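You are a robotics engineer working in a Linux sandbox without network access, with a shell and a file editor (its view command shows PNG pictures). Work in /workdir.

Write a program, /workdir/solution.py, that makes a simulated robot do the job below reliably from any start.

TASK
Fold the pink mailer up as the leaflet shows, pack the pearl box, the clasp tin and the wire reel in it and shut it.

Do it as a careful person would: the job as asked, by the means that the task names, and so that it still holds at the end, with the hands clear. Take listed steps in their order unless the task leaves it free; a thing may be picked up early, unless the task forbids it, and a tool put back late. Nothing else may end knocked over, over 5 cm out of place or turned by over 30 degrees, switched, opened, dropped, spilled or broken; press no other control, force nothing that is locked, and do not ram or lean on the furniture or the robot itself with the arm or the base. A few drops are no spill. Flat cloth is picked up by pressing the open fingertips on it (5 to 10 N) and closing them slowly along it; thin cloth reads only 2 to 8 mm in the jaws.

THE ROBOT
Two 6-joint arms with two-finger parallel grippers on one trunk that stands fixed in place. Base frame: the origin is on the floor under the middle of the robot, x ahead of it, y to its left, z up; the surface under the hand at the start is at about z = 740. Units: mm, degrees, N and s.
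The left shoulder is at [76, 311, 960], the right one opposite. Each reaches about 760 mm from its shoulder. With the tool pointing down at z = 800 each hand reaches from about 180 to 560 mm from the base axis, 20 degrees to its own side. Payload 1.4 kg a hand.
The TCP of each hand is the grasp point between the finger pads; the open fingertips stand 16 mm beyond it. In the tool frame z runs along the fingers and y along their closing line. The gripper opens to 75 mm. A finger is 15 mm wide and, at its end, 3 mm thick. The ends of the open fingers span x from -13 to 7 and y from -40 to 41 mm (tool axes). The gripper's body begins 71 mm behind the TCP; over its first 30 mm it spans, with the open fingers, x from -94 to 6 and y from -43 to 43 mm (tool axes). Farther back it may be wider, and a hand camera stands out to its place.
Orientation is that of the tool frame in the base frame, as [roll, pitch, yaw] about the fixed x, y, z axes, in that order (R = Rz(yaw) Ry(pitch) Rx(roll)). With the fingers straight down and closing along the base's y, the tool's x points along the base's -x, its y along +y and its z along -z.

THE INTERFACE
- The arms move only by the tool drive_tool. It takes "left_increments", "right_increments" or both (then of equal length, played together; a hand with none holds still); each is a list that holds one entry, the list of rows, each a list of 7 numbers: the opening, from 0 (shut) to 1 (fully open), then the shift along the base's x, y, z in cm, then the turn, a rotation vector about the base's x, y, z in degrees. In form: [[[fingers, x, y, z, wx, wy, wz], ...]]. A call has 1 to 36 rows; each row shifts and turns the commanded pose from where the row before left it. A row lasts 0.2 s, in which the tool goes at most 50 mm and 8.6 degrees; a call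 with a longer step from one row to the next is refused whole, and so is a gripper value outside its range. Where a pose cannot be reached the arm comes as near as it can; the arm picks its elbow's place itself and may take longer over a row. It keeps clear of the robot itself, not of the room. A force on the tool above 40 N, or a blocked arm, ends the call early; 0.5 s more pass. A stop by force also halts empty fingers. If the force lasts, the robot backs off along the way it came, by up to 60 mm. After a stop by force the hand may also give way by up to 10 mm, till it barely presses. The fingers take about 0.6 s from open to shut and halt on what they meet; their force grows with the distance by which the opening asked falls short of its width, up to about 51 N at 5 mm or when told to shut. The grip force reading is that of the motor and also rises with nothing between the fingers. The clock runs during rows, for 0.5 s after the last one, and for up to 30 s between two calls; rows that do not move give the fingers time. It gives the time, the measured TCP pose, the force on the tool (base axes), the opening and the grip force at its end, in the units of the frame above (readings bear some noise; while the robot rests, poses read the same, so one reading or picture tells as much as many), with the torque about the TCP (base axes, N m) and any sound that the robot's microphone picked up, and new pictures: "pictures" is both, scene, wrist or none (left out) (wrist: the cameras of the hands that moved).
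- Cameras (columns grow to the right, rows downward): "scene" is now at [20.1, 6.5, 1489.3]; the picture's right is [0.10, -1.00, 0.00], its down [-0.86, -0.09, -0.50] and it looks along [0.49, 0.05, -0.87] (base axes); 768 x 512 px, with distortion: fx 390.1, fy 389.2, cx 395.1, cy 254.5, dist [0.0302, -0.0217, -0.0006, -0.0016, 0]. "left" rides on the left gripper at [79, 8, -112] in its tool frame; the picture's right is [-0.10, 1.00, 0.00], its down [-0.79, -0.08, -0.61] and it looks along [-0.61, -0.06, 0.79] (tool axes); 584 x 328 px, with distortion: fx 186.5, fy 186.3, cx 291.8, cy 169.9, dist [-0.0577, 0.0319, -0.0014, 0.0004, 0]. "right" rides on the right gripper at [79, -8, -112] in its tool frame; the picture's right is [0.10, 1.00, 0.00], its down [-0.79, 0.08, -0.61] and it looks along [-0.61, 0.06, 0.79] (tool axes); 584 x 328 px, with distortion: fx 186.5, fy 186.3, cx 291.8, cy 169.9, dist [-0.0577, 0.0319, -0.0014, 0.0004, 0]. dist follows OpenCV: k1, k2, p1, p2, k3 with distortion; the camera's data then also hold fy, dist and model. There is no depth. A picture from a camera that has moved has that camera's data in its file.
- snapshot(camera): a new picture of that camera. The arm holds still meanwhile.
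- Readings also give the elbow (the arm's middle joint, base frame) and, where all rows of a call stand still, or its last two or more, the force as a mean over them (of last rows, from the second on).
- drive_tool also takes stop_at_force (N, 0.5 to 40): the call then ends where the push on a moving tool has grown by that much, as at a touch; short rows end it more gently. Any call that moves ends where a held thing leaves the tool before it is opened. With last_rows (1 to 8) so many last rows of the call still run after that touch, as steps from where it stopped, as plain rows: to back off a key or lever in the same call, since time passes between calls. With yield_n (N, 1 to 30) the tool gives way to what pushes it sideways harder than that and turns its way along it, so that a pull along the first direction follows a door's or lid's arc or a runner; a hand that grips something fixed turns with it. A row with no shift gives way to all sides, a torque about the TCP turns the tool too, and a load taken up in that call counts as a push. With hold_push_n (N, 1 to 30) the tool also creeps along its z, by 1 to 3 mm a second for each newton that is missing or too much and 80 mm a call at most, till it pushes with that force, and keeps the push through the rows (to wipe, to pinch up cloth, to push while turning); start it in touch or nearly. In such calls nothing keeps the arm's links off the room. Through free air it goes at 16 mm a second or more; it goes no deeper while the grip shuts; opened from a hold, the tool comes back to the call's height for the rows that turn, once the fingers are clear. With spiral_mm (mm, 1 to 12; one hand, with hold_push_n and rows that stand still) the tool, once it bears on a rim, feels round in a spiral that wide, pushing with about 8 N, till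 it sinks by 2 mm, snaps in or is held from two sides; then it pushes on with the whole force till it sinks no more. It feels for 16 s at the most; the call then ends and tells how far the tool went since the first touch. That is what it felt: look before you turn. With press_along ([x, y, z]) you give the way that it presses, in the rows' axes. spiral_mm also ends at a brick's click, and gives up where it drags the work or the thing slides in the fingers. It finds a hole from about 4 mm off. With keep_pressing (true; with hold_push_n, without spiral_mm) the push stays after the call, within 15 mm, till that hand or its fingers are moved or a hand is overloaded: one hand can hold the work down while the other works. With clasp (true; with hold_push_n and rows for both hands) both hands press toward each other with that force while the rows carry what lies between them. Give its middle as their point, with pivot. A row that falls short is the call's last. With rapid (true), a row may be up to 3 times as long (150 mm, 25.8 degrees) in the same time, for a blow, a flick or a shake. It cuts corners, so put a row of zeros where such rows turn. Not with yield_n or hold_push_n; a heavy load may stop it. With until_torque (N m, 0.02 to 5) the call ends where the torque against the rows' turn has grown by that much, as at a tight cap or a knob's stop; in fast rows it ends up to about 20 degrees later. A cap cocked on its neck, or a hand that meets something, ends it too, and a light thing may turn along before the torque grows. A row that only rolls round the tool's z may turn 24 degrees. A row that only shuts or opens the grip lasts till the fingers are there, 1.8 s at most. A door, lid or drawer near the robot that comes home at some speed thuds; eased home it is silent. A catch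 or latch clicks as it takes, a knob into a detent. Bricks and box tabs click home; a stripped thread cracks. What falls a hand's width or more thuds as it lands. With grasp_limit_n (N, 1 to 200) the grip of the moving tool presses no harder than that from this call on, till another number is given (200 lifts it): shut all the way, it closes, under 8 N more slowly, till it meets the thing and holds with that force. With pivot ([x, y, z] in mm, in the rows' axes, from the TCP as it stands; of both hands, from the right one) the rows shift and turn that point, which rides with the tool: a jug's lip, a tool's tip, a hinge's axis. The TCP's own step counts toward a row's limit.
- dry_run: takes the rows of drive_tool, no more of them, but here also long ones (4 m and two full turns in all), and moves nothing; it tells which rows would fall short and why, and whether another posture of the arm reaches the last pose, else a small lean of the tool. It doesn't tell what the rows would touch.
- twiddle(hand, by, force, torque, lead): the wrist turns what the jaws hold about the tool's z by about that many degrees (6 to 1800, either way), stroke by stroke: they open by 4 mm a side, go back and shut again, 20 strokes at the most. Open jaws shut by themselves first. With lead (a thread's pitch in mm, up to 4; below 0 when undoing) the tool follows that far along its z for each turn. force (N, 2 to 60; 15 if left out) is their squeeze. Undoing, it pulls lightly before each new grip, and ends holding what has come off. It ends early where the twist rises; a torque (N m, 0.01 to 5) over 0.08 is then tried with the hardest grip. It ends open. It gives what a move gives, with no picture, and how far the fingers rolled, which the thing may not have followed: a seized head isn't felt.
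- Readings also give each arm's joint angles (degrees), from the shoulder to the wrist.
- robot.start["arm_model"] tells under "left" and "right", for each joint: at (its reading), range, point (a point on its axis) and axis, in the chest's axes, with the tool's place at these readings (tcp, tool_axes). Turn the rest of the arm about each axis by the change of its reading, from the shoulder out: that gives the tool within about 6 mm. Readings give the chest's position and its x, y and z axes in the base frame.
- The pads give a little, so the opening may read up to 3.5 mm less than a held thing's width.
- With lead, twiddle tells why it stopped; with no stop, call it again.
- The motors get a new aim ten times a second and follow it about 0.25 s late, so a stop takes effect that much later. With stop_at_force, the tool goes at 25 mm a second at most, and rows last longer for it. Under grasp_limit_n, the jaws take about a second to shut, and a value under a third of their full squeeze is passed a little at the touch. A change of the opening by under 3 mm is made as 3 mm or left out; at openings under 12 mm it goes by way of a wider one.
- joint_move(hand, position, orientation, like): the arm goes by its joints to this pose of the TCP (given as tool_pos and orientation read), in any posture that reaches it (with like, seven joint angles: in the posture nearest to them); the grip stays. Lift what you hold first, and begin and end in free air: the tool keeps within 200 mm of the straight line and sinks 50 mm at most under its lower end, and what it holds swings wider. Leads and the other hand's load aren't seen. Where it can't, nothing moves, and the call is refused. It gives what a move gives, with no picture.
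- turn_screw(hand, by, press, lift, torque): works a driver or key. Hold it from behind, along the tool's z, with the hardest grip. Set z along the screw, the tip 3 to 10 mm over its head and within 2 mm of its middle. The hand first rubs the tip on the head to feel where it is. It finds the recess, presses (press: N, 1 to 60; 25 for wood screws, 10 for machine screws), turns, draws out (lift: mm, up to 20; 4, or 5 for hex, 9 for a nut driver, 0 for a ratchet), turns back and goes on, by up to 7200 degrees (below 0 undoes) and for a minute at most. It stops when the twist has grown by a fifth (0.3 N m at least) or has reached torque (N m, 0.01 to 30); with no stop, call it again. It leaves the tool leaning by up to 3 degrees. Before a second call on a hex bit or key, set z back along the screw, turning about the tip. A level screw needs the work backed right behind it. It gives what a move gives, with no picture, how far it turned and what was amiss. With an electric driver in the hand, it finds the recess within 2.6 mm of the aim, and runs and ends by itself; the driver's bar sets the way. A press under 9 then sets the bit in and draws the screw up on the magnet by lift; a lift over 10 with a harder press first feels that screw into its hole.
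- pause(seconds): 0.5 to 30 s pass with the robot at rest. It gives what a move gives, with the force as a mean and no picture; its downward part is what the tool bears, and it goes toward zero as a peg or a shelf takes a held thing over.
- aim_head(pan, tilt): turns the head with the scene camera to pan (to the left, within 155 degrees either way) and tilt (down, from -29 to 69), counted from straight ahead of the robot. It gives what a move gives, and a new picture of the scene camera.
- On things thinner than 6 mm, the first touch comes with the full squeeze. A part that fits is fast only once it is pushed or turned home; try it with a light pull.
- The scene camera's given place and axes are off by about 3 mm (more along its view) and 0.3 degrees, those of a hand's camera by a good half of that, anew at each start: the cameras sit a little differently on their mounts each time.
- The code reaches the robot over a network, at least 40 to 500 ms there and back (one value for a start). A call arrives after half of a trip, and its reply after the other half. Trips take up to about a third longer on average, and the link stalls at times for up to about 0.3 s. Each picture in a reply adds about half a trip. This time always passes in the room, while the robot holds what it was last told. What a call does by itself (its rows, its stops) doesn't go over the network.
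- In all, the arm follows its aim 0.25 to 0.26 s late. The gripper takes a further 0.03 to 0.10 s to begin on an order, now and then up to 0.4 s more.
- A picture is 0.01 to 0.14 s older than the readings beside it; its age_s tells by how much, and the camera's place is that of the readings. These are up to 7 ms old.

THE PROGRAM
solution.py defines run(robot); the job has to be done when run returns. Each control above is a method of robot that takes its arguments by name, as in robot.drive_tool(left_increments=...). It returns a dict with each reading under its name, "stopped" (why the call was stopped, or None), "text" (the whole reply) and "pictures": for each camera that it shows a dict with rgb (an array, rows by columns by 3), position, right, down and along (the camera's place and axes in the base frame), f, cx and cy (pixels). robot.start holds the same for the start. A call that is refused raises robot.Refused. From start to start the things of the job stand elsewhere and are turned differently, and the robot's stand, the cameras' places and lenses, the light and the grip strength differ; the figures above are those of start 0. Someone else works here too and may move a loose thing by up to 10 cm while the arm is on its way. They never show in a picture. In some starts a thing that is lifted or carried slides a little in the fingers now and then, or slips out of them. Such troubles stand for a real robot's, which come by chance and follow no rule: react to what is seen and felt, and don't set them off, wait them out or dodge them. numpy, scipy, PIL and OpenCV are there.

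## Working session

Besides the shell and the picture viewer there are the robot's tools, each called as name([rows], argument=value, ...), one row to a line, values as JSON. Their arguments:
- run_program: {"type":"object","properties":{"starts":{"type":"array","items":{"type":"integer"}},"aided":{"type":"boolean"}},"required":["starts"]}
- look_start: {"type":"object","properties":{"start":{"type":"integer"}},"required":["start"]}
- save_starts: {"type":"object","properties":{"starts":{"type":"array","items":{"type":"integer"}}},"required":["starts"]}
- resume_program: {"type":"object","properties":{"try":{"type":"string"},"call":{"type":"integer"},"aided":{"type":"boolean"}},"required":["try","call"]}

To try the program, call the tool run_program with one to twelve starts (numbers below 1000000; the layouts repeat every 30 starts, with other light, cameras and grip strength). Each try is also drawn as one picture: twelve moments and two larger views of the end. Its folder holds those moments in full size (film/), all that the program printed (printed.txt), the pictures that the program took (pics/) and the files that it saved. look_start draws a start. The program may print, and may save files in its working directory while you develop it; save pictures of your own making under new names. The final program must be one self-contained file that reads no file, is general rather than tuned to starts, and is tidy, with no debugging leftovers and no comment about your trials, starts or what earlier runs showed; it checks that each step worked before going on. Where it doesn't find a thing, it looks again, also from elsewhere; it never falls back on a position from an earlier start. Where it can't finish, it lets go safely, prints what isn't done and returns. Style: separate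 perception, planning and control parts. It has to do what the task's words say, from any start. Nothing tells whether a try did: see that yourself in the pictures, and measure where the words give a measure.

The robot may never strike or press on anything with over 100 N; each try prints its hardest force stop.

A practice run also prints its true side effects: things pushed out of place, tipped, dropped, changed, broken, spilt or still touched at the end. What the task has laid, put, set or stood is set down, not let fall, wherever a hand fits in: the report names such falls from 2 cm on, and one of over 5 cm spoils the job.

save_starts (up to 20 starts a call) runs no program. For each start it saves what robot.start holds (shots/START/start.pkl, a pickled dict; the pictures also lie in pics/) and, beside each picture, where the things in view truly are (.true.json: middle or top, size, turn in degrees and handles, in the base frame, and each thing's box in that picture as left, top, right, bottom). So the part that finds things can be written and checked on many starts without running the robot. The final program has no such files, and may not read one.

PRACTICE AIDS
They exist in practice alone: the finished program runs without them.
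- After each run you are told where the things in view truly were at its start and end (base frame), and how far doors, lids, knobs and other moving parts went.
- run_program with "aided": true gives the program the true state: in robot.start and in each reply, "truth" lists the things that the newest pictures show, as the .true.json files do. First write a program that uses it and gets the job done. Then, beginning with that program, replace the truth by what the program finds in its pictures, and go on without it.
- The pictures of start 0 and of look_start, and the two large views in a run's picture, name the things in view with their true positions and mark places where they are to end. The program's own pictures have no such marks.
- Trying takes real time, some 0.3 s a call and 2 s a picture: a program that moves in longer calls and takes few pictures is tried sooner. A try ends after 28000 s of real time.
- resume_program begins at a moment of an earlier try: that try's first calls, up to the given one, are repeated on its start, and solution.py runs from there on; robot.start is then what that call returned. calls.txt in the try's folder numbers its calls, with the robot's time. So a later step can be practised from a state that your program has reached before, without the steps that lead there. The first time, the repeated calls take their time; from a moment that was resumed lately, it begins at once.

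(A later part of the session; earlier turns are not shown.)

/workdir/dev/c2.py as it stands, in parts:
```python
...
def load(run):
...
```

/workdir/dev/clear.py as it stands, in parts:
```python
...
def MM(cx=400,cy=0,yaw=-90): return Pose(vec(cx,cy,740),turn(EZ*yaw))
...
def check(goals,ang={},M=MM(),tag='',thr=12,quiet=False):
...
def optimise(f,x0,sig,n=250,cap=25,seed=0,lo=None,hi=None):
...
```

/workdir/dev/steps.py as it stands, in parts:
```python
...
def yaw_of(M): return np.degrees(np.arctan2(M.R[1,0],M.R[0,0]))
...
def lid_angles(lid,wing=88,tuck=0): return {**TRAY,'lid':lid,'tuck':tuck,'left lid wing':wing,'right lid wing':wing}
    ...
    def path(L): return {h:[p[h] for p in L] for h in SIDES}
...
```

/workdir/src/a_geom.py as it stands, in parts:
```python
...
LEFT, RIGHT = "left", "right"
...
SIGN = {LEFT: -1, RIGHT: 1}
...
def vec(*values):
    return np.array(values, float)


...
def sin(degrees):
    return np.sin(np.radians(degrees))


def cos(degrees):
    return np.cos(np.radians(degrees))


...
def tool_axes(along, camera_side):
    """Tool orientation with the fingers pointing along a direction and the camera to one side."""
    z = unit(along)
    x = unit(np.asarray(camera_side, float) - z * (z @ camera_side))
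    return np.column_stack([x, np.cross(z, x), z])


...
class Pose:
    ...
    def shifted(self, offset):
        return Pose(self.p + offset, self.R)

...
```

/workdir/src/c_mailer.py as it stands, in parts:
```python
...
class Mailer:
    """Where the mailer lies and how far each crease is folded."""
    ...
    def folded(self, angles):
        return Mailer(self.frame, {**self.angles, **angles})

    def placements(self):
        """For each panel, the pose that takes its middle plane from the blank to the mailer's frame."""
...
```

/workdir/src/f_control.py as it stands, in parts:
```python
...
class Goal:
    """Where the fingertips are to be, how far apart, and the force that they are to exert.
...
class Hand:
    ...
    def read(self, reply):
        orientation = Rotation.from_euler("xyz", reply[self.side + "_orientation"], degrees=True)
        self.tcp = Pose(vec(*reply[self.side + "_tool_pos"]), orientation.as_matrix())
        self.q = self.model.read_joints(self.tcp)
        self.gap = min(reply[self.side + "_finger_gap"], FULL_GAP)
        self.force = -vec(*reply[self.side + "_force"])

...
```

```bash
cd /workdir; sed -n 300,600p dev/steps.py; cat dev/e28.py; cat dev/clear.py
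```

```text
def back_wall1(x,trace=True):
    h=RIGHT; way=[(10,-25,80),(10,-10)]
    hold_path(x,LEFT,way,slant(LEFT,25,58,-70),press=15)
    g=bp(133,3.3,160,70,30)
    x.travel(right=Goal(g.pose.shifted(EZ*60))); x.move(right=g); x.m.settle(h)
    x.move(right=bp(133,3.3,108,70,30,0.3),speed=40,keep_trim=True)
    if trace:
        x.see(); x.show('under',h)
        for w in LIFT: x.move(right=bp(*w),speed=60); x.see(); x.show(str(w),h)
        x.spy.pause(seconds=3)
    else: x.move(right=[bp(*w) for w in LIFT],speed=60,rest=15)
    g=bp(54,32,72,86,21)
    x.move(right=[bp(54,70,70,92,22,1.5),bp(54,50,70,88,20,0),g,Goal(g.pose.shifted(EX*100+EZ*15))],speed=80); x.see(); x.show('off',h)
    unhold_path(x,LEFT,way)
def back_wall2(x,rest,top=150,trace=True):
    h=RIGHT; way=[(0,-14,80),(0,-14)]
    hold_path(x,LEFT,way,slant(LEFT,0,35,-90),press=15)
    g=back_goal(rest-15,r=54)
    x.travel(right=Goal(g.pose.shifted(EX*100+EZ*15))); x.move(right=g); x.m.settle(h,tolerance=2)
    for seq in ((rest,62,75,90),(102,112,122),(135,143,top)):
        x.move(right=[back_goal(a,rest,r=54) for a in seq],speed=60)
        if trace: x.see(); x.show(f'{seq[-1]}',h)
    x.m.settle(h); x.spy.pause(seconds=8); x.see(); x.show('held',h,LEFT)
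    g=back_goal(75,88,r=54)
    x.move(right=[back_goal(a,88,r=54) for a in (135,120,105,90)]+[g,Goal(g.pose.shifted(EX*100+EZ*15))],speed=80); x.see(); x.show('off',h)
    unhold_path(x,LEFT,way)

def ear_goal(h,end,b,R,rest=0,r=40,z=22,wall=88,extra=0):
    n=f'{h} {end} ear'; F=Mailer(None).folded({end+' wall':wall,n:b}).placements()[n]
    p=F.apply(vec(SIGN[h]*(95+r),END_SIGN[end]*(56.5+z),-5-extra))
    M=1.56*max(0,b-max(rest,0.6*(b-6)))
    return Goal(Pose(p,R),0,F.R[:,2]*M/r)
EAR={'back':((86,34,-30),(46,56,-68)),'front':((82,46,0),(88,46,0))}
def ear_step(h,end,b,rest=0,wall=88,extra=0):
    a,c=np.array(EAR[end]); return ear_goal(h,end,b,slant(h,*(a+(c-a)*np.clip(b/152,0,1))),rest,z=26,wall=wall,extra=extra)
def holder(h,X,Y,az,el,roll,press=15,gap=0,z=3):
    R=slant(h,az,el,roll); return Goal(Pose(vec(-SIGN[h]*X,Y,z),R),gap,pressing(R,press,0.1))
def press_on(x,h,g,way):
    way=[vec(-SIGN[h]*a,b,c) for a,b,c in way]
    x.travel(**{h:Goal(g.pose.shifted(way[0]),g.gap)}); x.move(**{h:[Goal(g.pose.shifted(w),g.gap) for w in way[1:]+[EZ*6]]}); x.m.settle(h,tolerance=2)
    x.move(**{h:[Goal(g.pose.shifted(-EZ),g.gap),g]},speed=80,keep_trim=True); x.show('hold',h); x.held=(h,g,way)
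def let_go(x):
    h,g,way=x.held; P=Pose(x.tip(h).p,g.pose.R)
    x.move(**{h:[Goal(P,g.gap),Goal(P.shifted(EZ*8),g.gap)]+[Goal(g.pose.shifted(w),g.gap) for w in way[::-1]]},speed=100)
def push(x,goals,share=0.8,**kw):
    h,g,_=x.held
    x.move(**{OTHER[h]:goals,h:[replace(g,force=g.force-share*p.force*vec(1,1,0)) for p in goals]},**kw)
def wall_moment(a,rest): return 4.94*max(0,a-max(rest,0.6*(a-12)))+25*max(0,a-137)
def front_goal(a,rest=15,X0=28,r=50):
    W='front wall'; P=Mailer(None).folded({W:a}).placements()[W]
    p=P.apply(vec(X0,-56.5-r,-5)); p[2]=max(p[2],8); F=P.R[:,2]*wall_moment(a,rest)/r
    return G(p,slant(RIGHT,50,32,-75),0,F-EX*0.25*F[1])
def front_wall(x,top=152,trace=True):
    h=RIGHT; press_on(x,LEFT,holder(LEFT,-20,33,54,52,-44),[(-30,-40,110),(-5,-10,50)])
    g=front_goal(5); s=Goal(g.pose.shifted(-EY*28))
    x.travel(right=Goal(s.pose.shifted(EZ*70))); x.move(right=s); x.m.settle(h)
    x.move(right=Goal(g.pose.shifted(-EY*4)),speed=40,keep_trim=True)
    for seq in ((20,30,45),(60,75,90),(105,120,135),(143,top)):
        push(x,[front_goal(a) for a in seq],speed=60,keep_trim=True)
        if trace: x.see(); x.show(f'{seq[-1]}',h)
    x.spy.pause(seconds=6); x.see(); x.show('held',h,LEFT)
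    g=front_goal(80,rest=90)
    push(x,[front_goal(a,rest=88) for a in (135,120,105,90)]+[Goal(g.pose.shifted(-EY*15)),Goal(g.pose.shifted(vec(40,-25,60)))],speed=80); x.see(); x.show('off',h)
    park(x,RIGHT); let_go(x)
def ears(x,h,top=150,trace=True,ends=('back','front')):
    press_on(x,OTHER[h],holder(OTHER[h],-58,-9,14,62,12),[(-10,-30,110),(0,-5,50)]); s=SIGN[h]
    for end in ends:
        w=x.spy.ang[end+' wall']; e=END_SIGN[end]
        g=ear_step(h,end,0,wall=w,extra=22); out=Goal(g.pose.shifted(vec(s*50,0,25)))
        x.travel(**{h:out}); x.move(**{h:g}); x.m.settle(h,tolerance=2)
        for seq in ((0,20,45),(70,90),(110,130),(140,top)):
            push(x,[ear_step(h,end,b,wall=w) for b in seq],speed=60)
            if trace: x.see(); x.show(f'{end} {seq[-1]}',h)
        x.m.settle(h); x.spy.pause(seconds=4); x.see(); x.show('held',h)
        g=ear_step(h,end,70,90,wall=w)
        push(x,[ear_step(h,end,b,90,wall=w) for b in (130,110,90)]+[g,Goal(g.pose.shifted(vec(s*70,-20,50)))],speed=80); x.see(); x.show('off',h)
    park(x,h); let_go(x)
def front_goal(a,rest=15,X0=28,r=50):
    W='front wall'; P=Mailer(None).folded({W:a}).placements()[W]; M=wall_moment(a,rest); T=(20,70,110,150)
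    R=slant(RIGHT,np.interp(a,T,(30,40,50,50)),np.interp(a,T,(73,62,42,32)),np.interp(a,T,(-60,-65,-75,-75)))
    if a<65:
        p=P.apply(vec(X0,-119.5,-1.5))+R[:,2]*14-EY*5.5; p[2]=max(p[2],7); F=EY*M/(63*sin(a)); c=(0,0,-14)
    else:
        p=P.apply(vec(X0,-56.5-r,-5)); F=P.R[:,2]*M/r; c=(0,0,0)
    return G(p,R,0,F-EX*0.25*F[1],c)
def front_goal(a,rest=15,X0=28,r=50,S=(75,64,-20),E=(50,32,-75)):
    W='front wall'; P=Mailer(None).folded({W:a}).placements()[W]; M=wall_moment(a,rest)
    R=slant(RIGHT,*(vec(*S)+(vec(*E)-S)*np.clip((a-45)/105,0,1)))
    if a<65:
        p=P.apply(vec(X0,-119.5,-1.5))+R[:,2]*14-EY*5.5; p[2]=max(p[2],7); F=EY*M/(63*sin(a)); c=(0,0,-14)
    else:
        p=P.apply(vec(X0,-56.5-r,-5)); F=P.R[:,2]*M/r; c=(0,0,0)
    return G(p,R,0,F-EX*0.25*F[1],c)
def front_wall(x,top=152,trace=True):
    h=RIGHT; press_on(x,LEFT,holder(LEFT,-78,25,77,51,-25),[(-40,-25,110),(-5,-5,50)]); fg=lambda a,**k: front_goal(a,X0=-28,**k)
    g=fg(15); s=Goal(g.pose.shifted(-EY*16))
    x.travel(right=Goal(s.pose.shifted(EZ*70))); x.move(right=s); x.m.settle(h,tolerance=2)
    for seq in ((20,30,45),(60,75,90),(105,120,135),(143,top)):
        push(x,[fg(a) for a in seq],speed=60)
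        if trace: x.see(); x.show(f'{seq[-1]}',h)
    x.m.settle(h); x.spy.pause(seconds=6); x.see(); x.show('held',h,LEFT)
    g=fg(80,rest=90)
    push(x,[fg(a,rest=88) for a in (135,120,105,90)]+[Goal(g.pose.shifted(-EY*15)),Goal(g.pose.shifted(vec(40,-25,60)))],speed=80); x.see(); x.show('off',h)
    park(x,RIGHT); let_go(x)
def push(x,goals,share=0.8,**kw):
    h,g,_=x.held
    def brace(p):
        side=p.force*vec(1,1,0); down=max(0,-p.force[2]); n=np.linalg.norm(side)
        return replace(g,force=g.force*max(0.65,1-down/30)-share*side*max(0,n-0.35*down)/max(n,1e-6))
    x.move(**{OTHER[h]:goals,h:[brace(p) for p in goals]},**kw)
def ear_step(h,end,b,rest=0,wall=86,extra=0,E=None):
    a,c=np.array(E or EAR[end]); T=(0,45,90,120,152)
    g=ear_goal(h,end,b,slant(h,*(a+(c-a)*np.clip(b/152,0,1))),rest,r=43,z=np.interp(b,T,(10,15,24,17,10)),wall=wall,extra=extra)
    if not rest: g.force=g.force+EZ*np.interp(b,T,(0,0.4,0,-1.2,-1.8))
    return g
EAR={'back':((88,36,60),(12,42,10)),'front':((35,42,-15),(88,46,5))}
def ears(x,h,top=152,trace=True,ends=('back','front')):
    press_on(x,OTHER[h],holder(OTHER[h],-58,-9,14,62,12),[(-10,-30,110),(0,-5,50)]); s=SIGN[h]
    for end in ends:
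        w=x.spy.ang[end+' wall']; e=END_SIGN[end]
        g=ear_step(h,end,-32,wall=w); out=Goal(g.pose.shifted(vec(s*50,0,60)))
        x.travel(**{h:out}); x.move(**{h:[Goal(g.pose.shifted(vec(s*25,0,8))),g]}); x.m.settle(h,tolerance=2)
        for seq in ((0,20,45),(70,90),(110,130),(140,top)):
            push(x,[ear_step(h,end,b,wall=w) for b in seq],speed=60)
            if trace: x.see(); x.show(f'{end} {seq[-1]}',h)
        x.m.settle(h,ignore=EZ); x.spy.pause(seconds=4); x.see(); x.show('held',h)
        g=ear_step(h,end,70,90,wall=w)
        push(x,[ear_step(h,end,b,90,wall=w) for b in (130,110,90)]+[g,Goal(g.pose.shifted(vec(s*70,-20,50)))],speed=80); x.see(); x.show('off',h)
    park(x,h); let_go(x)
def hem_angles(h,a,t): return {h+' outer wall':a,h+' wall top':max(0,(t-18*max(0,1-t/70))/2),h+' inner wall':t-max(0,(t-18*max(0,1-t/70))/2)}
def hem_goal(h,a,t,rho,gap,el,lean,F,Y0=-8,az=90):
    s=SIGN[h]; P=Mailer(None).folded(hem_angles(h,a,t)).placements()[h+' inner wall']
    R=turn(EX*lean)@slant(h,az,el,90); up=R[:,1]*np.sign(R[:,1]@vec(-s*sin(el),0,cos(el)))
    p=P.apply(vec(s*(168.1+rho),Y0,-1.5-3*max(0,1-(a+t-el-40)/50)*0))
    return G(p-up*gap/2,R,gap,(s*F[0],0,F[1]))
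HEM=[(8,22,40,0,30,0,(0,0.4)),(30,35,40,0,28,0,(-0.5,0.2)),(52,52,38,0,24,4,(-1,0)),(56,55,36,25,22,6,(-1,0)),(60,57,34,50,20,8,(-1.2,-0.3)),(72,62,30,50,22,12,(-1.8,-0.8)),(88,70,32,50,42,24,(-2,-1.5)),
     (90,100,38,49,66,30,(-2.2,-1.8)),(90,130,40,40,83,30,(-2.6,-1.7)),(90,150,38,28,88,30,(-3,-1.3)),(90,168,36,17,90,30,(-2,-0.5)),(90,180,35,10,90,30,(0,0))]
def side(x,h,trace=True):
    press_on(x,OTHER[h],holder(OTHER[h],-58,-9,14,62,12),[(-10,-30,110),(0,-5,50)]); s=SIGN[h]; R=slant(h,80,30,90)
    x.travel(**{h:G((s*255,-8,70),R)}); x.move(**{h:G((s*245,-8,8),R)}); x.m.settle(h)
    x.move(**{h:G((s*214,-8,8),R)},speed=40,keep_trim=True); x.see(); x.show('under',h)
    for w in HEM:
        push(x,[hem_goal(h,*w,az=np.interp(w[4],(30,70),(78,90)))],speed=50,grasp_limit_n=20)
        if trace: x.see(); x.show(str(w[:2]),h)
    x.m.set_gap({h:0},limit=20); x.see(); x.show('pinch',h)
    g=x.goal(h); x.m.set_gap({h:30}); x.see(); x.show('open',h)
    x.move(**{h:Goal(g.pose.shifted(-g.pose.R[:,2]*70),30)}); park(x,h); let_go(x)
HEM=[(8,24,45,0,30,0,(0,0.4)),(30,37,45,0,28,0,(-0.5,0.2)),(50,44,45,0,24,4,(-0.8,0)),(55,48,45,30,22,6,(-0.8,0)),(60,54,45,60,20,8,(-1,-0.3)),(70,75,45,60,32,18,(-1.2,-1)),
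     (78,100,45,54,60,30,(-1.2,-1.5)),(85,125,43,44,81,30,(-1.5,-1.7)),(89,150,40,29,89,30,(-2,-1.5)),(90,168,36,17,90,30,(-1.5,-0.8)),(90,180,35,10,90,30,(0,0))]
def nudge_goal(h,end,a):
    P=Mailer(None).folded({end+' wall':a}).placements()[end+' wall']
    R=slant(h,*{'back':(96,30,62),'front':(50,48,-10)}[end])
    return Goal(Pose(P.apply(vec(SIGN[h]*78,END_SIGN[end]*(56.5+38),-5)),R),0,P.R[:,2]*(0.9 if a>85 else 0))
def nudge(x,h):
    s=SIGN[h]
    for end in ('back','front'):
        g=nudge_goal(h,end,50); out=Goal(g.pose.shifted(vec(s*75,0,35) if end=='back' else vec(s*20,-10,60)))
        x.travel(**{h:out}); x.move(**{h:g}); x.m.settle(h,tolerance=2)
        push(x,[nudge_goal(h,end,a) for a in (70,93)],speed=40); x.m.settle(h); x.see(); x.show('nudge',h)
        push(x,[nudge_goal(h,end,65),out]+([Goal(out.pose.shifted(vec(s*30,-60,40)))] if end=='back' else []))
def side(x,h,trace=True,fix=True):
    press_on(x,OTHER[h],holder(OTHER[h],-58,-9,14,62,12),[(-10,-30,110),(0,-5,50)]); s=SIGN[h]; R=slant(h,78,30,90)
    if fix: nudge(x,h)
    x.travel(**{h:G((s*255,-8,70),R)}); x.move(**{h:G((s*245,-8,8),R)}); x.m.settle(h)
    x.move(**{h:G((s*217,-8,8),R)},speed=40,keep_trim=True)
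    for k,w in enumerate(HEM):
        push(x,[hem_goal(h,*w,az=np.interp(w[4],(30,70),(78,90)))],speed=50,grasp_limit_n=20)
        if trace and k>1 and k!=3: x.see(); x.show(str(w[:2]),h)
    x.m.set_gap({h:0},limit=20); x.see(); x.show('pinch',h)
    g=x.goal(h); x.m.set_gap({h:30})
    x.move(**{h:Goal(g.pose.shifted(-g.pose.R[:,2]*70),30)}); park(x,h); let_go(x)
def nudge_goal(h,end,a,O=None):
    P=Mailer(None).folded({end+' wall':a}).placements()[end+' wall']
    R=slant(h,*(O or {'back':(84,36,0),'front':(35,48,-10)}[end])); X,r={'back':(112,125),'front':(70,45)}[end]
    return Goal(Pose(P.apply(vec(SIGN[h]*X,END_SIGN[end]*(56.5+r),-5)),R),0,P.R[:,2]*(40/r if a>85 else 0))
def nudge(x,h):
    s=SIGN[h]
    for end in ('back','front'):
        g=nudge_goal(h,end,52); out=Goal(g.pose.shifted(vec(s*70,-15,25) if end=='back' else vec(s*20,-10,60)))
        x.travel(**{h:out}); x.move(**{h:g}); x.m.settle(h,tolerance=2)
        push(x,[nudge_goal(h,end,a) for a in (70,94)],speed=50); x.m.settle(h); x.see(); x.show('nudge',h)
        g=nudge_goal(h,end,80); push(x,[g,Goal(g.pose.shifted(vec(s*90,0,20) if end=='back' else vec(s*20,-10,60)))]+([Goal(g.pose.shifted(vec(s*120,-90,20)))] if end=='back' else []))
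HEM=[(8,24,45,0,30,0,(0,0.4)),(30,37,45,0,28,0,(-0.5,0.2)),(50,44,45,0,24,4,(-0.8,0)),(55,48,45,30,22,6,(-0.8,0)),(60,54,45,60,20,8,(-1,-0.3)),(70,75,45,60,32,18,(-1.2,-1)),
     (78,100,47,56,60,30,(-1.2,-1.5)),(85,125,50,50,81,30,(-1.5,-2)),(89,150,50,36,89,30,(-2,-2.5))]
def side(x,h,trace=True,fix=True):
    press_on(x,OTHER[h],holder(OTHER[h],-58,-9,14,62,12),[(-10,-30,110),(0,-5,50)]); s=SIGN[h]; R=slant(h,78,30,90)
    if fix: nudge(x,h)
    x.travel(**{h:G((s*255,-8,70),R)}); x.move(**{h:G((s*245,-8,8),R)}); x.m.settle(h)
    x.move(**{h:G((s*217,-8,8),R)},speed=40,keep_trim=True)
    for k,w in enumerate(HEM):
        push(x,[hem_goal(h,*w,az=np.interp(w[4],(30,70),(78,90)))],speed=50)
        if trace and k>5: x.see(); x.show(str(w[:2]),h)
def wing_point(h,b,r=40,along=62,lift=5,bw=87,lid=0):
    P=Mailer(None).folded({'back wall':bw,'lid':lid,h+' lid wing':b}).placements()[h+' lid wing']
    return P.apply(vec(SIGN[h]*(87+r),119.5+along,lift)),P.R[:,2]
def flatten(x,h):
    R=slant(h,35,40,0); g=lambda b: G(wing_point(h,b)[0],R)
    x.travel(**{h:Goal(g(45).pose.shifted(-R[:,2]*50))}); x.move(**{h:[g(45),g(15),g(-18)]},speed=60); x.m.settle(h,tolerance=2); x.see(); x.show('flat',h)
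    x.move(**{h:[g(20),Goal(g(20).pose.shifted(-R[:,2]*70))]})
def side(x,h,trace=True,fix=True):
    press_on(x,OTHER[h],holder(OTHER[h],-58,-9,14,62,12),[(-10,-30,110),(0,-5,50)]); s=SIGN[h]; R=slant(h,78,30,90)
    if fix: nudge(x,h)
    else: flatten(x,h)
    x.travel(**{h:G((s*255,-8,70),R)}); x.move(**{h:G((s*245,-8,8),R)}); x.m.settle(h)
    x.move(**{h:G((s*217,-8,8),R)},speed=40,keep_trim=True)
    push(x,[hem_goal(h,*w,az=np.interp(w[4],(30,70),(78,90))) for w in HEM]+[hem_goal(h,90,166,48,22,90,30,(-1,-2))],speed=50); x.see(); x.show('166',h)
    g=hem_goal(h,90,180,45,10,90,30,(0,0)); push(x,[replace(g,gap=20)],speed=50)
    x.m.set_gap({h:0},limit=200); x.see(); x.show('pinch',h)
    x.m.set_gap({h:30}); x.move(**{h:Goal(g.pose.shifted(-g.pose.R[:,2]*70),30)})
    R=slant(h,40,70,0)
    x.move(**{h:[G((s*94,-5,85),R),G((s*94,-5,71),R)]}); x.m.settle(h,tolerance=2)
    x.move(**{h:[G((s*94,-5,66),R),Goal(Pose(vec(s*94,-5,66),R),0,pressing(R,14,0.1))]},speed=50,keep_trim=True)
    x.move(**{h:[G((s*94,-5,68),R),G((s*94,-5,110),R)]}); x.see(); x.show('off',h)
    park(x,h); let_go(x)
TRAY={'back wall':88,'front wall':88,**{f'{h} {n}':v for h in SIDES for n,v in (('back ear',90),('front ear',90),('outer wall',90),('wall top',81),('inner wall',98))}}
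def lid_angles(lid,wing=88,tuck=0): return {**TRAY,'lid':lid,'tuck':tuck,'left lid wing':wing,'right lid wing':wing}
def wing_goal(h,b,lid,phi=58,d=22,a=66,gap=0,back=0,down=0):
    s=SIGN[h]; P=Mailer(None).folded(lid_angles(lid,b)).placements()[h+' lid wing']
    T=P@Pose(vec(s*(87+d),119.5+a,0),tool_axes(-vec(s*cos(phi),sin(phi),0),vec(s*sin(phi),-cos(phi),0)))
    return Goal(T.shifted(-T.R[:,2]*back),gap,-EZ*down)
def seat(x,h):
    s=SIGN[h]; g=x.goal(h); x.move(**{h:Goal(g.pose.shifted(-g.pose.R[:,2]*70),30)})
    R=slant(h,40,70,0)
    x.move(**{h:[G((s*94,-5,85),R),G((s*94,-5,71),R)]}); x.m.settle(h,tolerance=2)
    x.move(**{h:[G((s*94,-5,66),R),Goal(Pose(vec(s*94,-5,66),R),0,pressing(R,14,0.1))]},speed=50,keep_trim=True)
    x.move(**{h:[G((s*94,-5,68),R),G((s*94,-5,110),R)]}); x.see(); x.show('off',h)
def wings(x,lid0=0,trace=True,top=92,low=47):
    def both(b,lid,**k): return {h:wing_goal(h,b,lid,56,30,74,**k) for h in SIDES}
    def path(L): return {h:[p[h] for p in L] for h in SIDES}
    x.travel(**both(0,lid0,gap=36,back=70)); x.move(**both(0,lid0,gap=36)); x.m.settle(*SIDES)
    x.m.set_gap({h:0 for h in SIDES},limit=200); x.see(); x.show('grip',*SIDES)
    x.move(**path([both(b,0,down=1) for b in np.linspace(0,top,7)[1:]]),speed=70); x.m.settle(*SIDES,tolerance=1.5); x.see(); x.show('in',*SIDES)
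    for seq in ((10,20),(30,40,low)):
        x.move(**path([both(90,a,down=2) for a in seq]),speed=50); x.see(); x.show(f'lid {seq[-1]}',*SIDES)
    x.spy.pause(seconds=3)
    x.move(**both(88,low,gap=14),rest=2); x.see(); x.show('open',*SIDES)
    x.move(**both(86,low,gap=14,back=45),speed=60); x.see(); x.show('out',*SIDES)
def backstop(X0=5,az=92,el=40,press=10):
    R=slant(LEFT,az,el,90); return Goal(Pose(vec(X0,67,4),R),0,pressing(R,press,0.2))
def tuck_goal(lid,t,r=48,X0=-5,load=1,S=(100,50,10),E=(50,42,-10),lift=4.5,low=0):
    P=Mailer(None).folded(lid_angles(lid,88,t)).placements()['tuck']; n,u=P.R[:,2],P.R[:,1]
    R=slant(RIGHT,*(vec(*S)+(vec(*E)-S)*np.clip((lid+t-60)/110,0,1)))
    N=4.3*(t-0.6*max(0,t-12))/r; Ml=4.5*max(0,lid-max(24,0.6*(lid-12)))+2*max(0,lid-24)
    T=np.clip((Ml-N*(r+109.5*cos(t)))/(109.5*max(sin(t),0.2)),-0.7*N,0.7*N)
    return Goal(Pose(P.apply(vec(X0,229+r,-lift)),R),0,load*(N*n+T*u))
TUCK=[(24,0),(40,5),(55,14),(59,30),(56,60),(51,90),(51,113),(60,115),(68,114)]
def backstop(X0=-22,az=95,el=34,press=9):
    R=slant(LEFT,az,el,90); return Goal(Pose(vec(X0,67,5),R),0,pressing(R,press,0.2))
def tuck(x,trace=True,r=40,X0=-22):
    g=backstop(); tg=lambda a,t,**k: tuck_goal(a,t,r,X0,**k)
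    x.travel(left=G((-190,-40,170),slant(LEFT,50,45,30))); 
    x.travel(left=Goal(g.pose.shifted(vec(-110,30,70)))); x.move(left=[Goal(g.pose.shifted(vec(0,20,12))),Goal(g.pose.shifted(EZ*5))]); x.m.settle(LEFT,tolerance=2)
    x.move(left=[Goal(g.pose.shifted(-EZ*2)),g],speed=80,keep_trim=True)
    x.travel(right=G((190,-40,190),slant(RIGHT,60,45,0))); s=tg(10,0,load=0)
    x.travel(right=Goal(s.pose.shifted(vec(170,10,30)))); x.move(right=s); x.m.settle(RIGHT,tolerance=2); x.see(); x.show('ready',LEFT,RIGHT)
    for a,t in TUCK[1:]:
        x.move(right=tg(a,t),speed=40); x.see(); x.show(f'{a} {t}',RIGHT)
    x.m.settle(RIGHT); x.see(); x.show('settled',LEFT,RIGHT)
def backstop(X0=-12,az=96,el=34,press=9):
    R=slant(LEFT,az,el,89); return Goal(Pose(vec(X0,67,5),R),0,pressing(R,press,0.2))
def tuck(x,trace=True,r=42,X0=-10):
    g=backstop(); tg=lambda a,t,**k: tuck_goal(a,t,r,X0,S=(102,35,0),**k)
    x.move(**{h:Goal(x.goal(h).pose.shifted(vec(SIGN[h]*130,0,30))) for h in SIDES})
    s=tg(12,0,load=0)
    x.travel(left=Goal(g.pose.shifted(vec(-170,25,90))),right=Goal(s.pose.shifted(vec(170,10,10)))); x.see(); x.show('gate')
    x.move(left=[Goal(g.pose.shifted(vec(0,15,10))),Goal(g.pose.shifted(EZ*5))],right=s); x.m.settle(LEFT,RIGHT,tolerance=2)
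    x.move(left=[Goal(g.pose.shifted(-EZ*2)),g],speed=80,keep_trim=True)
    x.see(); x.show('ready',LEFT,RIGHT)
    for a,t in TUCK[1:]:
        x.move(right=tg(a,t),speed=40); x.see(); x.show(f'{a} {t}',RIGHT)
    x.m.settle(RIGHT); x.see(); x.show('settled',LEFT,RIGHT)
def tuck_grip(lid,t,phi=60,X0=62,r=36,gap=0,back=0,flip=1,F=(0,0,0)):
    P=Mailer(None).folded(lid_angles(lid,88,t)).placements()['tuck']
    T=P@Pose(vec(X0,229+r,0),tool_axes(-vec(sin(phi),cos(phi),0),flip*vec(-cos(phi),sin(phi),0)))
    return Goal(T.shifted(-T.R[:,2]*back),gap,vec(*F))
def stop_goal(X0=0,az=98,el=30,roll=80,F=0,z=52,off=0):
    return Goal(Pose(vec(X0,64+off,z),slant(LEFT,az,el,roll)),0,-EY*F)
def lid_goal(lid,a=26,X0=-15,O=(98,42,20),N=0,steep=25,lift=4.5):
    P=Mailer(None).folded(lid_angles(lid)).placements()['lid']; n,u=P.R[:,2],P.R[:,1]
    return Goal(Pose(P.apply(vec(X0,119.5+a,-lift)),slant(LEFT,*O)),0,N*(n-u*np.tan(np.radians(steep))))
def tuck(x,trace=True,r=45,XR=-15,XL=-28,path=None):
    lg=lambda a,N,**k: lid_goal(a,26,XL,(105,28,20),N,**k); tg=lambda a,t,**k: tuck_goal(a,t,r,XR,S=(100,35,0),**k)
    x.travel(**{h:G((SIGN[h]*210,-20,150),slant(h,45,40,0)) for h in SIDES})
    s=lg(24,0,lift=16); x.travel(left=Goal(s.pose.shifted(vec(-120,0,25))))
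    x.move(left=s); x.m.settle(LEFT); x.see(); x.show('ready',LEFT)
    for a,N in ((24,1),(32,2),(42,3.5),(52,5)):
        x.move(left=lg(a,N),speed=30,keep_trim=True); x.see(); x.show(f'lid {a}',LEFT)
    a0=x.spy.ang['lid']; s=tg(a0-10,0,load=0)
    x.travel(right=Goal(s.pose.shifted(vec(130,0,30)))); x.move(right=s); x.m.settle(RIGHT,tolerance=2)
    for a,t in path or [(58,8),(63,22),(64,40),(61,60),(56,80),(53,100),(53,114),(61,116)]:
        x.move(right=tg(a,t),left=lg(a,3.5),speed=40,keep_trim=True); x.see(); x.show(f'{a} {t}',LEFT,RIGHT)
def run(robot):
    x=X(robot,8,STATE)
    try:
        x.sync(); tuck(x); x.ckpt('curled')
    finally: x.spy.save()
# offline clearance checker
exec(''.join(open('/workdir/src/'+f).read() for f in ('a_geom.py','b_arm.py','c_mailer.py','f_control.py')))
np.set_printoptions(precision=0, suppress=True, linewidth=200)
exec(open('/workdir/dev/steps.py').read())
def MM(cx=400,cy=0,yaw=-90): return Pose(vec(cx,cy,740),turn(EZ*yaw))
def _box(x,y,z,st=9):
    g=[np.linspace(a,b,max(2,int((b-a)/st)+2)) for a,b in (x,y,z)]
    P=np.stack(np.meshgrid(*g),-1).reshape(-1,3); m=np.zeros(len(P),bool)
    for k,(a,b) in enumerate((x,y,z)): m|=(P[:,k]==a)|(P[:,k]==b)
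    return P[m]
def _cyl(a,b,r,st=12):
    a=vec(*a);b=vec(*b);d=unit(b-a);u=unit(np.cross(d,vec(.3,.5,.81)));v=np.cross(d,u)
    return np.array([a+(b-a)*t+r*(u*cos(p)+v*sin(p)) for t in np.linspace(0,1,int(np.linalg.norm(b-a)/st)+2) for p in np.linspace(0,360,max(4,int(6.3*r/st)),endpoint=False)])
import functools
@functools.lru_cache(None)
def hand_parts(h,gap):
    def fing(ds):
        F=[]
        for d in ds:
            th=3+d*0.17
            for x in np.linspace(-5-0.95*d,4,int(d/7)+3):
                for y in (0,th):
                    F+=[(x,gap/2+y,-d),(x,-gap/2-y,-d)]
        return np.array(F)
    cy=-8*SIGN[h]
    return dict(tip=fing([0,4,8]),finger=fing(np.linspace(16,87,13)),body=_box((-97,3),(-43,43),(-117,-87)),motor=_cyl((-47,0,-117),(-47,0,-215),31),
                cam=np.vstack([_box((62,92),(cy-13,cy+13),(-150,-124)),_cyl((-20,0,-150),(70,cy,-138),5)]))
def hand_pts(h,g,M):
    m=ArmModel(h); w=M@g.pose; q=m.joints(w); pts=m.chain(q)[0]; Mi=M.inverse()
    P={k:g.pose.apply(v) for k,v in hand_parts(h,g.gap).items()}
    P['wrist']=Mi.apply(_cyl(pts[4]+0.35*(pts[4]-pts[3]),pts[3]+0.4*(pts[3]-pts[4]),36)); P['fore']=Mi.apply(_cyl(pts[3],pts[3]+0.8*(pts[2]-pts[3]),36,18))
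    ax=m.chain(q)[1][4]*-SIGN[h]
    P['j5']=Mi.apply(_cyl(pts[4]+ax*30,pts[4]+ax*100,31))
    return P,q
def pdist(P,name,pose):
    L=pose.inverse().apply(P); O=PANELS[name].outline[:,:2]; A=O; B=np.roll(O,-1,0); E=B-A; D=L[:,None,:2]-A
    t=np.clip((D*E).sum(-1)/(E*E).sum(-1),0,1); d=np.linalg.norm(D-t[...,None]*E,axis=-1).min(1)
    ins=(((A[:,1]>L[:,1:2])!=(B[:,1]>L[:,1:2]))&(L[:,:1]<A[:,0]+(L[:,1:2]-A[:,1])*E[:,0]/(E[:,1]+1e-9))).sum(1)%2==1
    d[ins]=0; r=np.hypot(d,L[:,2]).min()-1.5
    z=L[ins,2]
    if len(z) and z.min()<0<z.max() and r<5: r=-min(-z.min(),z.max())
    return r
def check(goals,ang={},M=MM(),tag='',thr=12,quiet=False):
    from scipy.spatial import cKDTree
    pl=Mailer(M).folded(ang).placements(); H={}; out=[]; o=''
    OL={n:pl[n].apply(PANELS[n].outline) for n in PANELS}; lo={n:v.min(0) for n,v in OL.items()}; hi={n:v.max(0) for n,v in OL.items()}
    for h,g in goals.items():
        H[h],q=hand_pts(h,g,M); m=ArmModel(h); w=g.seen_from(M); d=1.06*m.wind_up(q,w.force,w.pose.apply(w.contact))
        mg=min(m.margin(w.pose),(q+d-JOINT_LOW).min(),(JOINT_HIGH-q-d).min(),q[2]-35)
        o+=f' {h[0]} q{q} mg{mg:.0f} wind{np.linalg.norm(m.read_tcp(q).p-m.read_tcp(q+d).p):.0f}'; out.append((mg+5,h[0]+'.joint'))
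        for k,P in H[h].items():
            if k=='tip': continue
            lo_,hi_=P.min(0),P.max(0)
            if k!='finger': out.append((P[:,2].min(),f'{h[0]}.{k}-table'))
            W=M.apply(P); out.append((np.hypot(np.maximum(W[:,0]-156,0),np.maximum(abs(W[:,2]-886)-7,0)).min(),f'{h[0]}.{k}-plate'))
            for n in PANELS:
                if ((lo[n]-hi_)>35).any() or ((lo_-hi[n])>35).any(): continue
                if k=='finger' and pl[n].apply(PANELS[n].outline)[:,2].max()<4: continue
                out.append((pdist(P,n,pl[n])+(5 if k=='finger' else 0),f'{h[0]}.{k}-{n}'))
    if len(H)==2:
        T={k:cKDTree(v) for k,v in H[RIGHT].items()}
        for a,P in H[LEFT].items():
            for b in T: out.append((T[b].query(P)[0].min()-10,f'{a}-{b}'))
    for h,g in goals.items():
        w=M@g.pose; out.append(((w.apply(vec(76,0,-127))[0]-170)/2,h[0]+'.camx')); mm=ArmModel(h); out.append(((mm.chain(mm.joints(w))[0][4][0]-175)/2,h[0]+'.wx'))
    out.sort()
    if not quiet: print(tag,o,'|',', '.join(f'{n} {d:.0f}' for d,n in out if d<thr and 'joint' not in n))
    return out
import itertools
def best(cands,f,n=5):
    res=[]
    for c in cands:
        o=sorted(sum(f(*c),[])); res.append((o[0][0],c,o[:3]))
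    for r in sorted(res,key=lambda r:-r[0])[:n]: print(r[1],[(round(a),b) for a,b in r[2]])

def optimise(f,x0,sig,n=250,cap=25,seed=0,lo=None,hi=None):
    rng=np.random.default_rng(seed); x=np.array(x0,float); sig=np.array(sig,float)
    def sc(x):
        o=sorted(sum(f(*x),[])); d=np.minimum([a for a,b in o[:40]],cap); return -3*np.log(np.exp(-d/3).sum()),o
    b,o=sc(x)
    for k in range(n):
        y=x+sig*rng.normal(size=len(x))*(rng.random(len(x))<0.6)*(1-0.8*k/n)
        if lo is not None: y=np.clip(y,lo,hi)
        y=np.round(y); c,p=sc(y)
        if c>b: x,b,o=y,c,p
    print([int(v) for v in x],[(round(a),b) for a,b in o[:6]]); return x
```

View /workdir/pics/leaf.png

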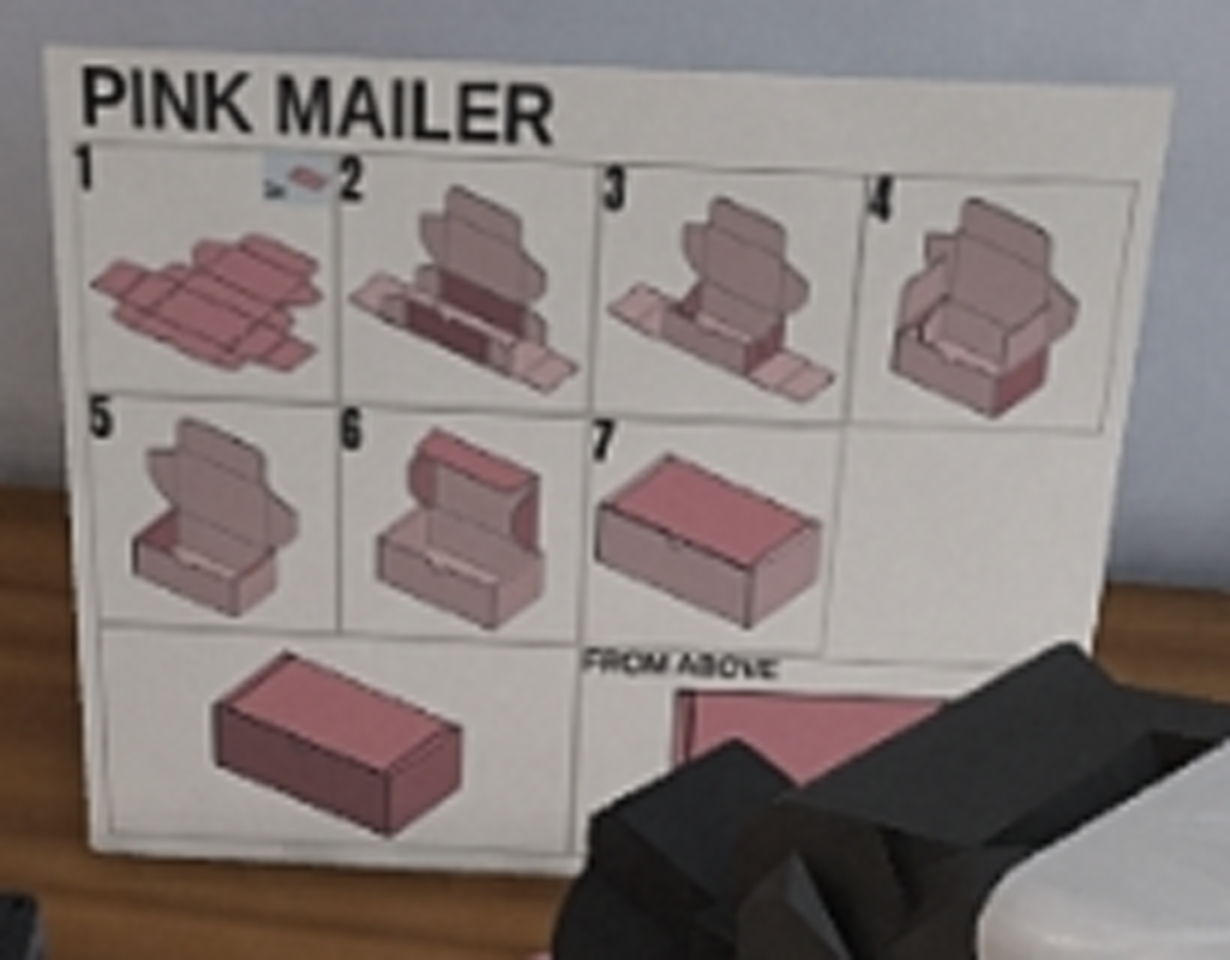

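```bash
cd /workdir; cat > dev/t.py <<'EOF'
exec(open('/workdir/dev/clear.py').read())
def tg(h,lid,t,phi,X0,r,flip,gap=0,back=0):
    s=SIGN[h]; P=Mailer(None).folded(lid_angles(lid,0,t)).placements()['tuck']
    T=P@Pose(vec(s*X0,229+r,0),tool_axes(-vec(s*sin(phi),cos(phi),0),flip*vec(-s*cos(phi),sin(phi),0)))
    return Goal(T.shifted(-T.R[:,2]*back),gap)
def f(phi,X0,r,L0,L1,flip=1,quiet=True,top=140,M=MM(440,0,-90)):
    out=[check({RIGHT:tg(RIGHT,L0,0,phi,X0,r,flip,36,50)},lid_angles(L0,0,0),M,'pre',quiet=quiet)]
    for s in (0,.33,.66,1):
        L=L0+(L1-L0)*s; t=top*s
        o=check({RIGHT:tg(RIGHT,L,t,phi,X0,r,flip,3)},lid_angles(L,0,t),M,f'{L:.0f} {t:.0f}',quiet=quiet); out.append([e for e in o if 'finger-tuck' not in e[1]])
    return out
for M in (MM(440,0,-90),MM(440,0,-105),MM(460,40,-110)):
  for flip in (1,-1):
    print(M.p,yaw_of(M),flip)
    x=optimise(lambda phi,r,L1:f(phi,62,r,0,L1,flip,M=M),(78,34,-15),(6,4,8),n=50,lo=(50,22,-30),hi=(100,42,20))
    f(x[0],62,x[1],0,x[2],flip,False,M=M)
EOF
time python3 dev/t.py
```

```text
[440.   0. 740.] -90.0 1
[70, 38, -30] [(4, 'r.finger-right lid wing'), (4, 'r.joint'), (10, 'r.finger-right lid wing'), (12, 'r.finger-lid'), (13, 'r.body-right lid wing'), (14, 'r.joint')]
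pre  r q[ 1. 45. 78. 57. 20. 92.] mg18 wind0 | 
0 0  r q[  7.  43.  87.  34.  21. 109.] mg9 wind0 | r.finger-tuck -2
-10 46  r q[  7.  38. 105. -10.  24. 104.] mg14 wind0 | r.finger-tuck -2
-20 92  r q[  7.  45. 112. -52.  27.  95.] mg23 wind0 | r.finger-tuck -2, r.finger-right lid wing 10
-30 140  r q[  7.  62. 103. -89.  26.  85.] mg-1 wind0 | r.finger-tuck -2, r.finger-right lid wing 4
[440.   0. 740.] -90.0 -1
[87, 32, -30] [(6, 'r.joint'), (7, 'r.joint'), (10, 'r.body-right lid wing'), (11, 'r.finger-right lid wing'), (11, 'r.joint'), (13, 'r.joint')]
pre  r q[  1.  39.  86.  34.   3. -67.] mg1 wind0 | 
0 0  r q[  8.  36. 103. -27.   8. -20.] mg6 wind0 | r.finger-tuck -2
-10 46  r q[  8.  33. 115. -44.  10. -48.] mg8 wind0 | r.finger-tuck -2
-20 92  r q[  9.  42. 121. -67.  11. -76.] mg9 wind0 | r.finger-tuck -2
-30 140  r q[   8.   59.  112.  -86.   11. -103.] mg2 wind0 | r.finger-tuck -2, r.body-right lid wing 10, r.finger-right lid wing 11
[440.   0. 740.] -105.00000000000001 1
[61, 22, -30] [(-8, 'r.joint'), (-8, 'r.joint'), (2, 'r.joint'), (3, 'r.finger-right lid wing'), (6, 'r.finger-lid'), (6, 'r.joint')]
pre  r q[  1.  23. 112.  21.  32. 121.] mg-3 wind0 | 
0 0  r q[  7.  27. 113.   7.  35. 131.] mg-13 wind0 | r.finger-tuck -3
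-10 46  r q[  9.  25. 127. -29.  46. 117.] mg1 wind0 | r.finger-tuck -3
-20 92  r q[  9.  36. 133. -67.  52. 100.] mg18 wind0 | r.finger-tuck -3, r.finger-right lid wing 8
-30 140  r q[   8.   56.  124. -101.   51.   81.] mg-13 wind0 | r.finger-tuck -3, r.finger-right lid wing 3, r.finger-lid 6, r.body-right lid wing 10
[440.   0. 740.] -105.00000000000001 -1
[92, 31, -30] [(6, 'r.joint'), (6, 'r.finger-right lid wing'), (8, 'r.joint'), (10, 'r.body-right lid wing'), (14, 'r.finger-lid'), (14, 'r.joint')]
pre  r q[ -0.  31. 130. -79.  15.  10.] mg9 wind0 | 
0 0  r q[  7.  32. 126. -73.  22.   7.] mg15 wind0 | r.finger-tuck -2
-10 46  r q[  8.  32. 132. -78.  22. -30.] mg10 wind0 | r.finger-tuck -2
-20 92  r q[  9.  40. 133. -85.  22. -69.] mg3 wind0 | r.finger-tuck -2
-30 140  r q[   8.   52.  127.  -87.   21. -110.] mg1 wind0 | r.finger-tuck -2, r.finger-right lid wing 6, r.body-right lid wing 10
[460.  40. 740.] -110.0 1
[51, 33, -30] [(-15, 'r.joint'), (-14, 'r.joint'), (-10, 'r.joint'), (-1, 'r.joint'), (8, 'r.finger-right lid wing'), (15, 'r.cam-right wall top')]
pre  r q[  9.  18. 106.  25.  47. 133.] mg-15 wind0 | 
0 0  r q[ 14.  24. 106.  15.  49. 138.] mg-20 wind0 | r.finger-tuck -3
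-10 46  r q[ 19.  19. 126. -20.  67. 124.] mg-6 wind0 | r.finger-tuck -3
-20 92  r q[ 21.  31. 137. -66.  79. 103.] mg15 wind0 | r.finger-tuck -3
-30 140  r q[  20.   58.  128. -107.   77.   78.] mg-19 wind0 | r.finger-tuck -3, r.finger-right lid wing 8
[460.  40. 740.] -110.0 -1
[93, 34, -30] [(7, 'r.joint'), (7, 'r.finger-right lid wing'), (10, 'r.joint'), (10, 'r.body-right lid wing'), (15, 'r.joint'), (15, 'r.finger-lid')]
pre  r q[  6.  30. 131. -78.  27.   8.] mg10 wind0 | 
0 0  r q[ 13.  33. 124. -73.  33.   7.] mg15 wind0 | r.finger-tuck -2
-10 46  r q[ 15.  33. 130. -77.  33. -31.] mg11 wind0 | r.finger-tuck -2
-20 92  r q[ 16.  40. 131. -83.  33. -69.] mg5 wind0 | r.finger-tuck -2
-30 140  r q[  14.   53.  125.  -86.   32. -109.] mg2 wind0 | r.finger-tuck -2, r.finger-right lid wing 7, r.body-right lid wing 10
real	0m19.954s
user	0m18.887s
sys	0m0.205s
```

```bash
cd /workdir; python3 -c "
import json
t=json.load(open('shots/8/pics/000_scene.true.json')) if __import__('os').path.exists('shots/8/pics/000_scene.true.json') else None
import glob; print(glob.glob('shots/8/**',recursive=True))
t=json.load(open([f for f in glob.glob('shots/8/**',recursive=True) if 'scene' in f and 'true' in f][0]))
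for x in (t['things'] if isinstance(t,dict) else t): print(x)
" | cut -c1-420; ls runs/058_start8; tail -40 runs/058_start8/*.txt | cut -c1-200 | tail -30
```

```text
['shots/8/', 'shots/8/start.pkl', 'shots/8/pics', 'shots/8/pics/000_scene.png', 'shots/8/pics/000_left.json', 'shots/8/pics/000_left.png', 'shots/8/pics/000_scene.json', 'shots/8/pics/000_scene.true.json', 'shots/8/pics/000_right.true.json', 'shots/8/pics/000_right.png', 'shots/8/pics/000_left.true.json', 'shots/8/pics/000_right.json']
{'name': 'pink mailer', 'centre': [394.0, -21.0, 741.0], 'size': [196.0, 113.0, 3.0], 'yaw': -88.0, 'tilt': 0, 'foot_top_z': [740.0, 743.0], 'box': [359, 304, 444, 351]}
{'name': 'pearl box', 'centre': [666.0, 266.0, 748.0], 'size': [70.0, 46.0, 16.0], 'yaw': 91.0, 'tilt': 0, 'foot_top_z': [740.0, 756.0]}
{'name': 'pink mailer inside', 'top': [398.0, -21.0, 743.0], 'size': [152.0, 86.0], 'yaw': -88.0}
{'name': 'clasp tin', 'centre': [423.0, 296.0, 748.0], 'size': [44.0, 43.0, 16.0], 'yaw': 148.0, 'tilt': 0, 'foot_top_z': [740.0, 756.0], 'box': [259, 307, 280, 327]}
{'name': 'wire reel', 'centre': [491.0, -398.0, 748.0], 'size': [48.0, 48.0, 16.0], 'yaw': 29.0, 'tilt': 0, 'foot_top_z': [740.0, 756.0], 'box': [534, 279, 556, 298]}
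{'name': 'pink mailer right wall top', 'centre': [400.0, -186.0, 741.0], 'moves': 'turns', 'axis': [-1.0, -0.04, 0.0], 'pivot': [400.0, -182.0, 741.0], 'now': 0.0, 'shut_open': [90.0, 0.0], 'box': [462, 303, 473, 344]}
{'name': 'pink mailer right outer wall', 'centre': [399.0, -151.0, 741.0], 'moves': 'turns', 'axis': [-1.0, -0.04, 0.0], 'pivot': [398.0, -119.0, 741.0], 'now': -0.0, 'shut_open': [90.0, 0.0], 'box': [438, 302, 472, 347]}
{'name': 'pink mailer right front ear', 'centre': [312.0, -144.0, 741.0], 'handles': [[317.0, -164.0, 741.0]], 'moves': 'turns', 'axis': [-1.0, -0.04, 0.0], 'pivot': [309.0, -119.0, 741.0], 'now': -0.0, 'shut_open': [90.0, 0.0], 'box': [443, 346, 469, 373]}
{'name': 'pink mailer right inner wall', 'centre': [402.0, -220.0, 741.0], 'handles': [[403.0, -243.0, 741.0]], 'moves': 'turns', 'axis': [-1.0, -0.04, 0.0], 'pivot': [401.0, -189.0, 741.0], 'now': 0.0, 'shut_open': [90.0, 0.0], 'box': [465, 303, 499, 344]}
{'name': 'pink mailer left front ear', 'centre': [303.0, 95.0, 741.0], 'handles': [[306.0, 115.0, 741.0]], 'moves': 'turns', 'axis': [1.0, 0.04, 0.0], 'pivot': [301.0, 70.0, 741.0], 'now': -0.0, 'shut_open': [90.0, 0.0], 'box': [337, 352, 361, 379]}
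{'name': 'pink mailer left outer wall', 'centre': [389.0, 109.0, 741.0], 'moves': 'turns', 'axis': [1.0, 0.04, 0.0], 'pivot': [390.0, 77.0, 741.0], 'now': -0.0, 'shut_open': [90.0, 0.0], 'box': [331, 307, 359, 354]}
{'name': 'pink mailer left wall top', 'centre': [387.0, 144.0, 741.0], 'moves': 'turns', 'axis': [1.0, 0.04, 0.0], 'pivot': [387.0, 140.0, 741.0], 'now': 0.0, 'shut_open': [90.0, 0.0], 'box': [328, 310, 334, 352]}
{'name': 'pink mailer right back ear', 'centre': [485.0, -138.0, 741.0], 'handles': [[482.0, -157.0, 741.0]], 'moves': 'turns', 'axis': [-1.0, -0.04, 0.0], 'pivot': [486.0, -112.0, 741.0], 'now': 0.0, 'shut_open': [90.0, 0.0], 'box': [433, 283, 456, 303]}
{'name': 'pink mailer left inner wall', 'centre': [386.0, 178.0, 741.0], 'handles': [[385.0, 201.0, 741.0]], 'moves': 'turns', 'axis': [1.0, 0.04, 0.0], 'pivot': [387.0, 147.0, 741.0], 'now': 0.0, 'shut_open': [90.0, 0.0], 'box': [301, 311, 331, 352]}
{'name': 'pink mailer front wall', 'centre': [306.0, -25.0, 741.0], 'moves': 'turns', 'axis': [-0.04, 1.0, 0.0], 'pivot': [337.0, -23.0, 741.0], 'now': 0.0, 'shut_open': [90.0, 0.0], 'box': [360, 346, 447, 380]}
{'name': 'pink mailer left back ear', 'centre': [476.0, 102.0, 741.0], 'handles': [[471.0, 121.0, 741.0]], 'moves': 'turns', 'axis': [1.0, 0.04, 0.0], 'pivot': [479.0, 77.0, 741.0], 'now': 0.0, 'shut_open': [90.0, 0.0], 'box': [340, 287, 361, 308]}
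calls.txt
film
film.png
log.pkl
pics
printed.txt
solution.pytail: option used in invalid context -- 4
```

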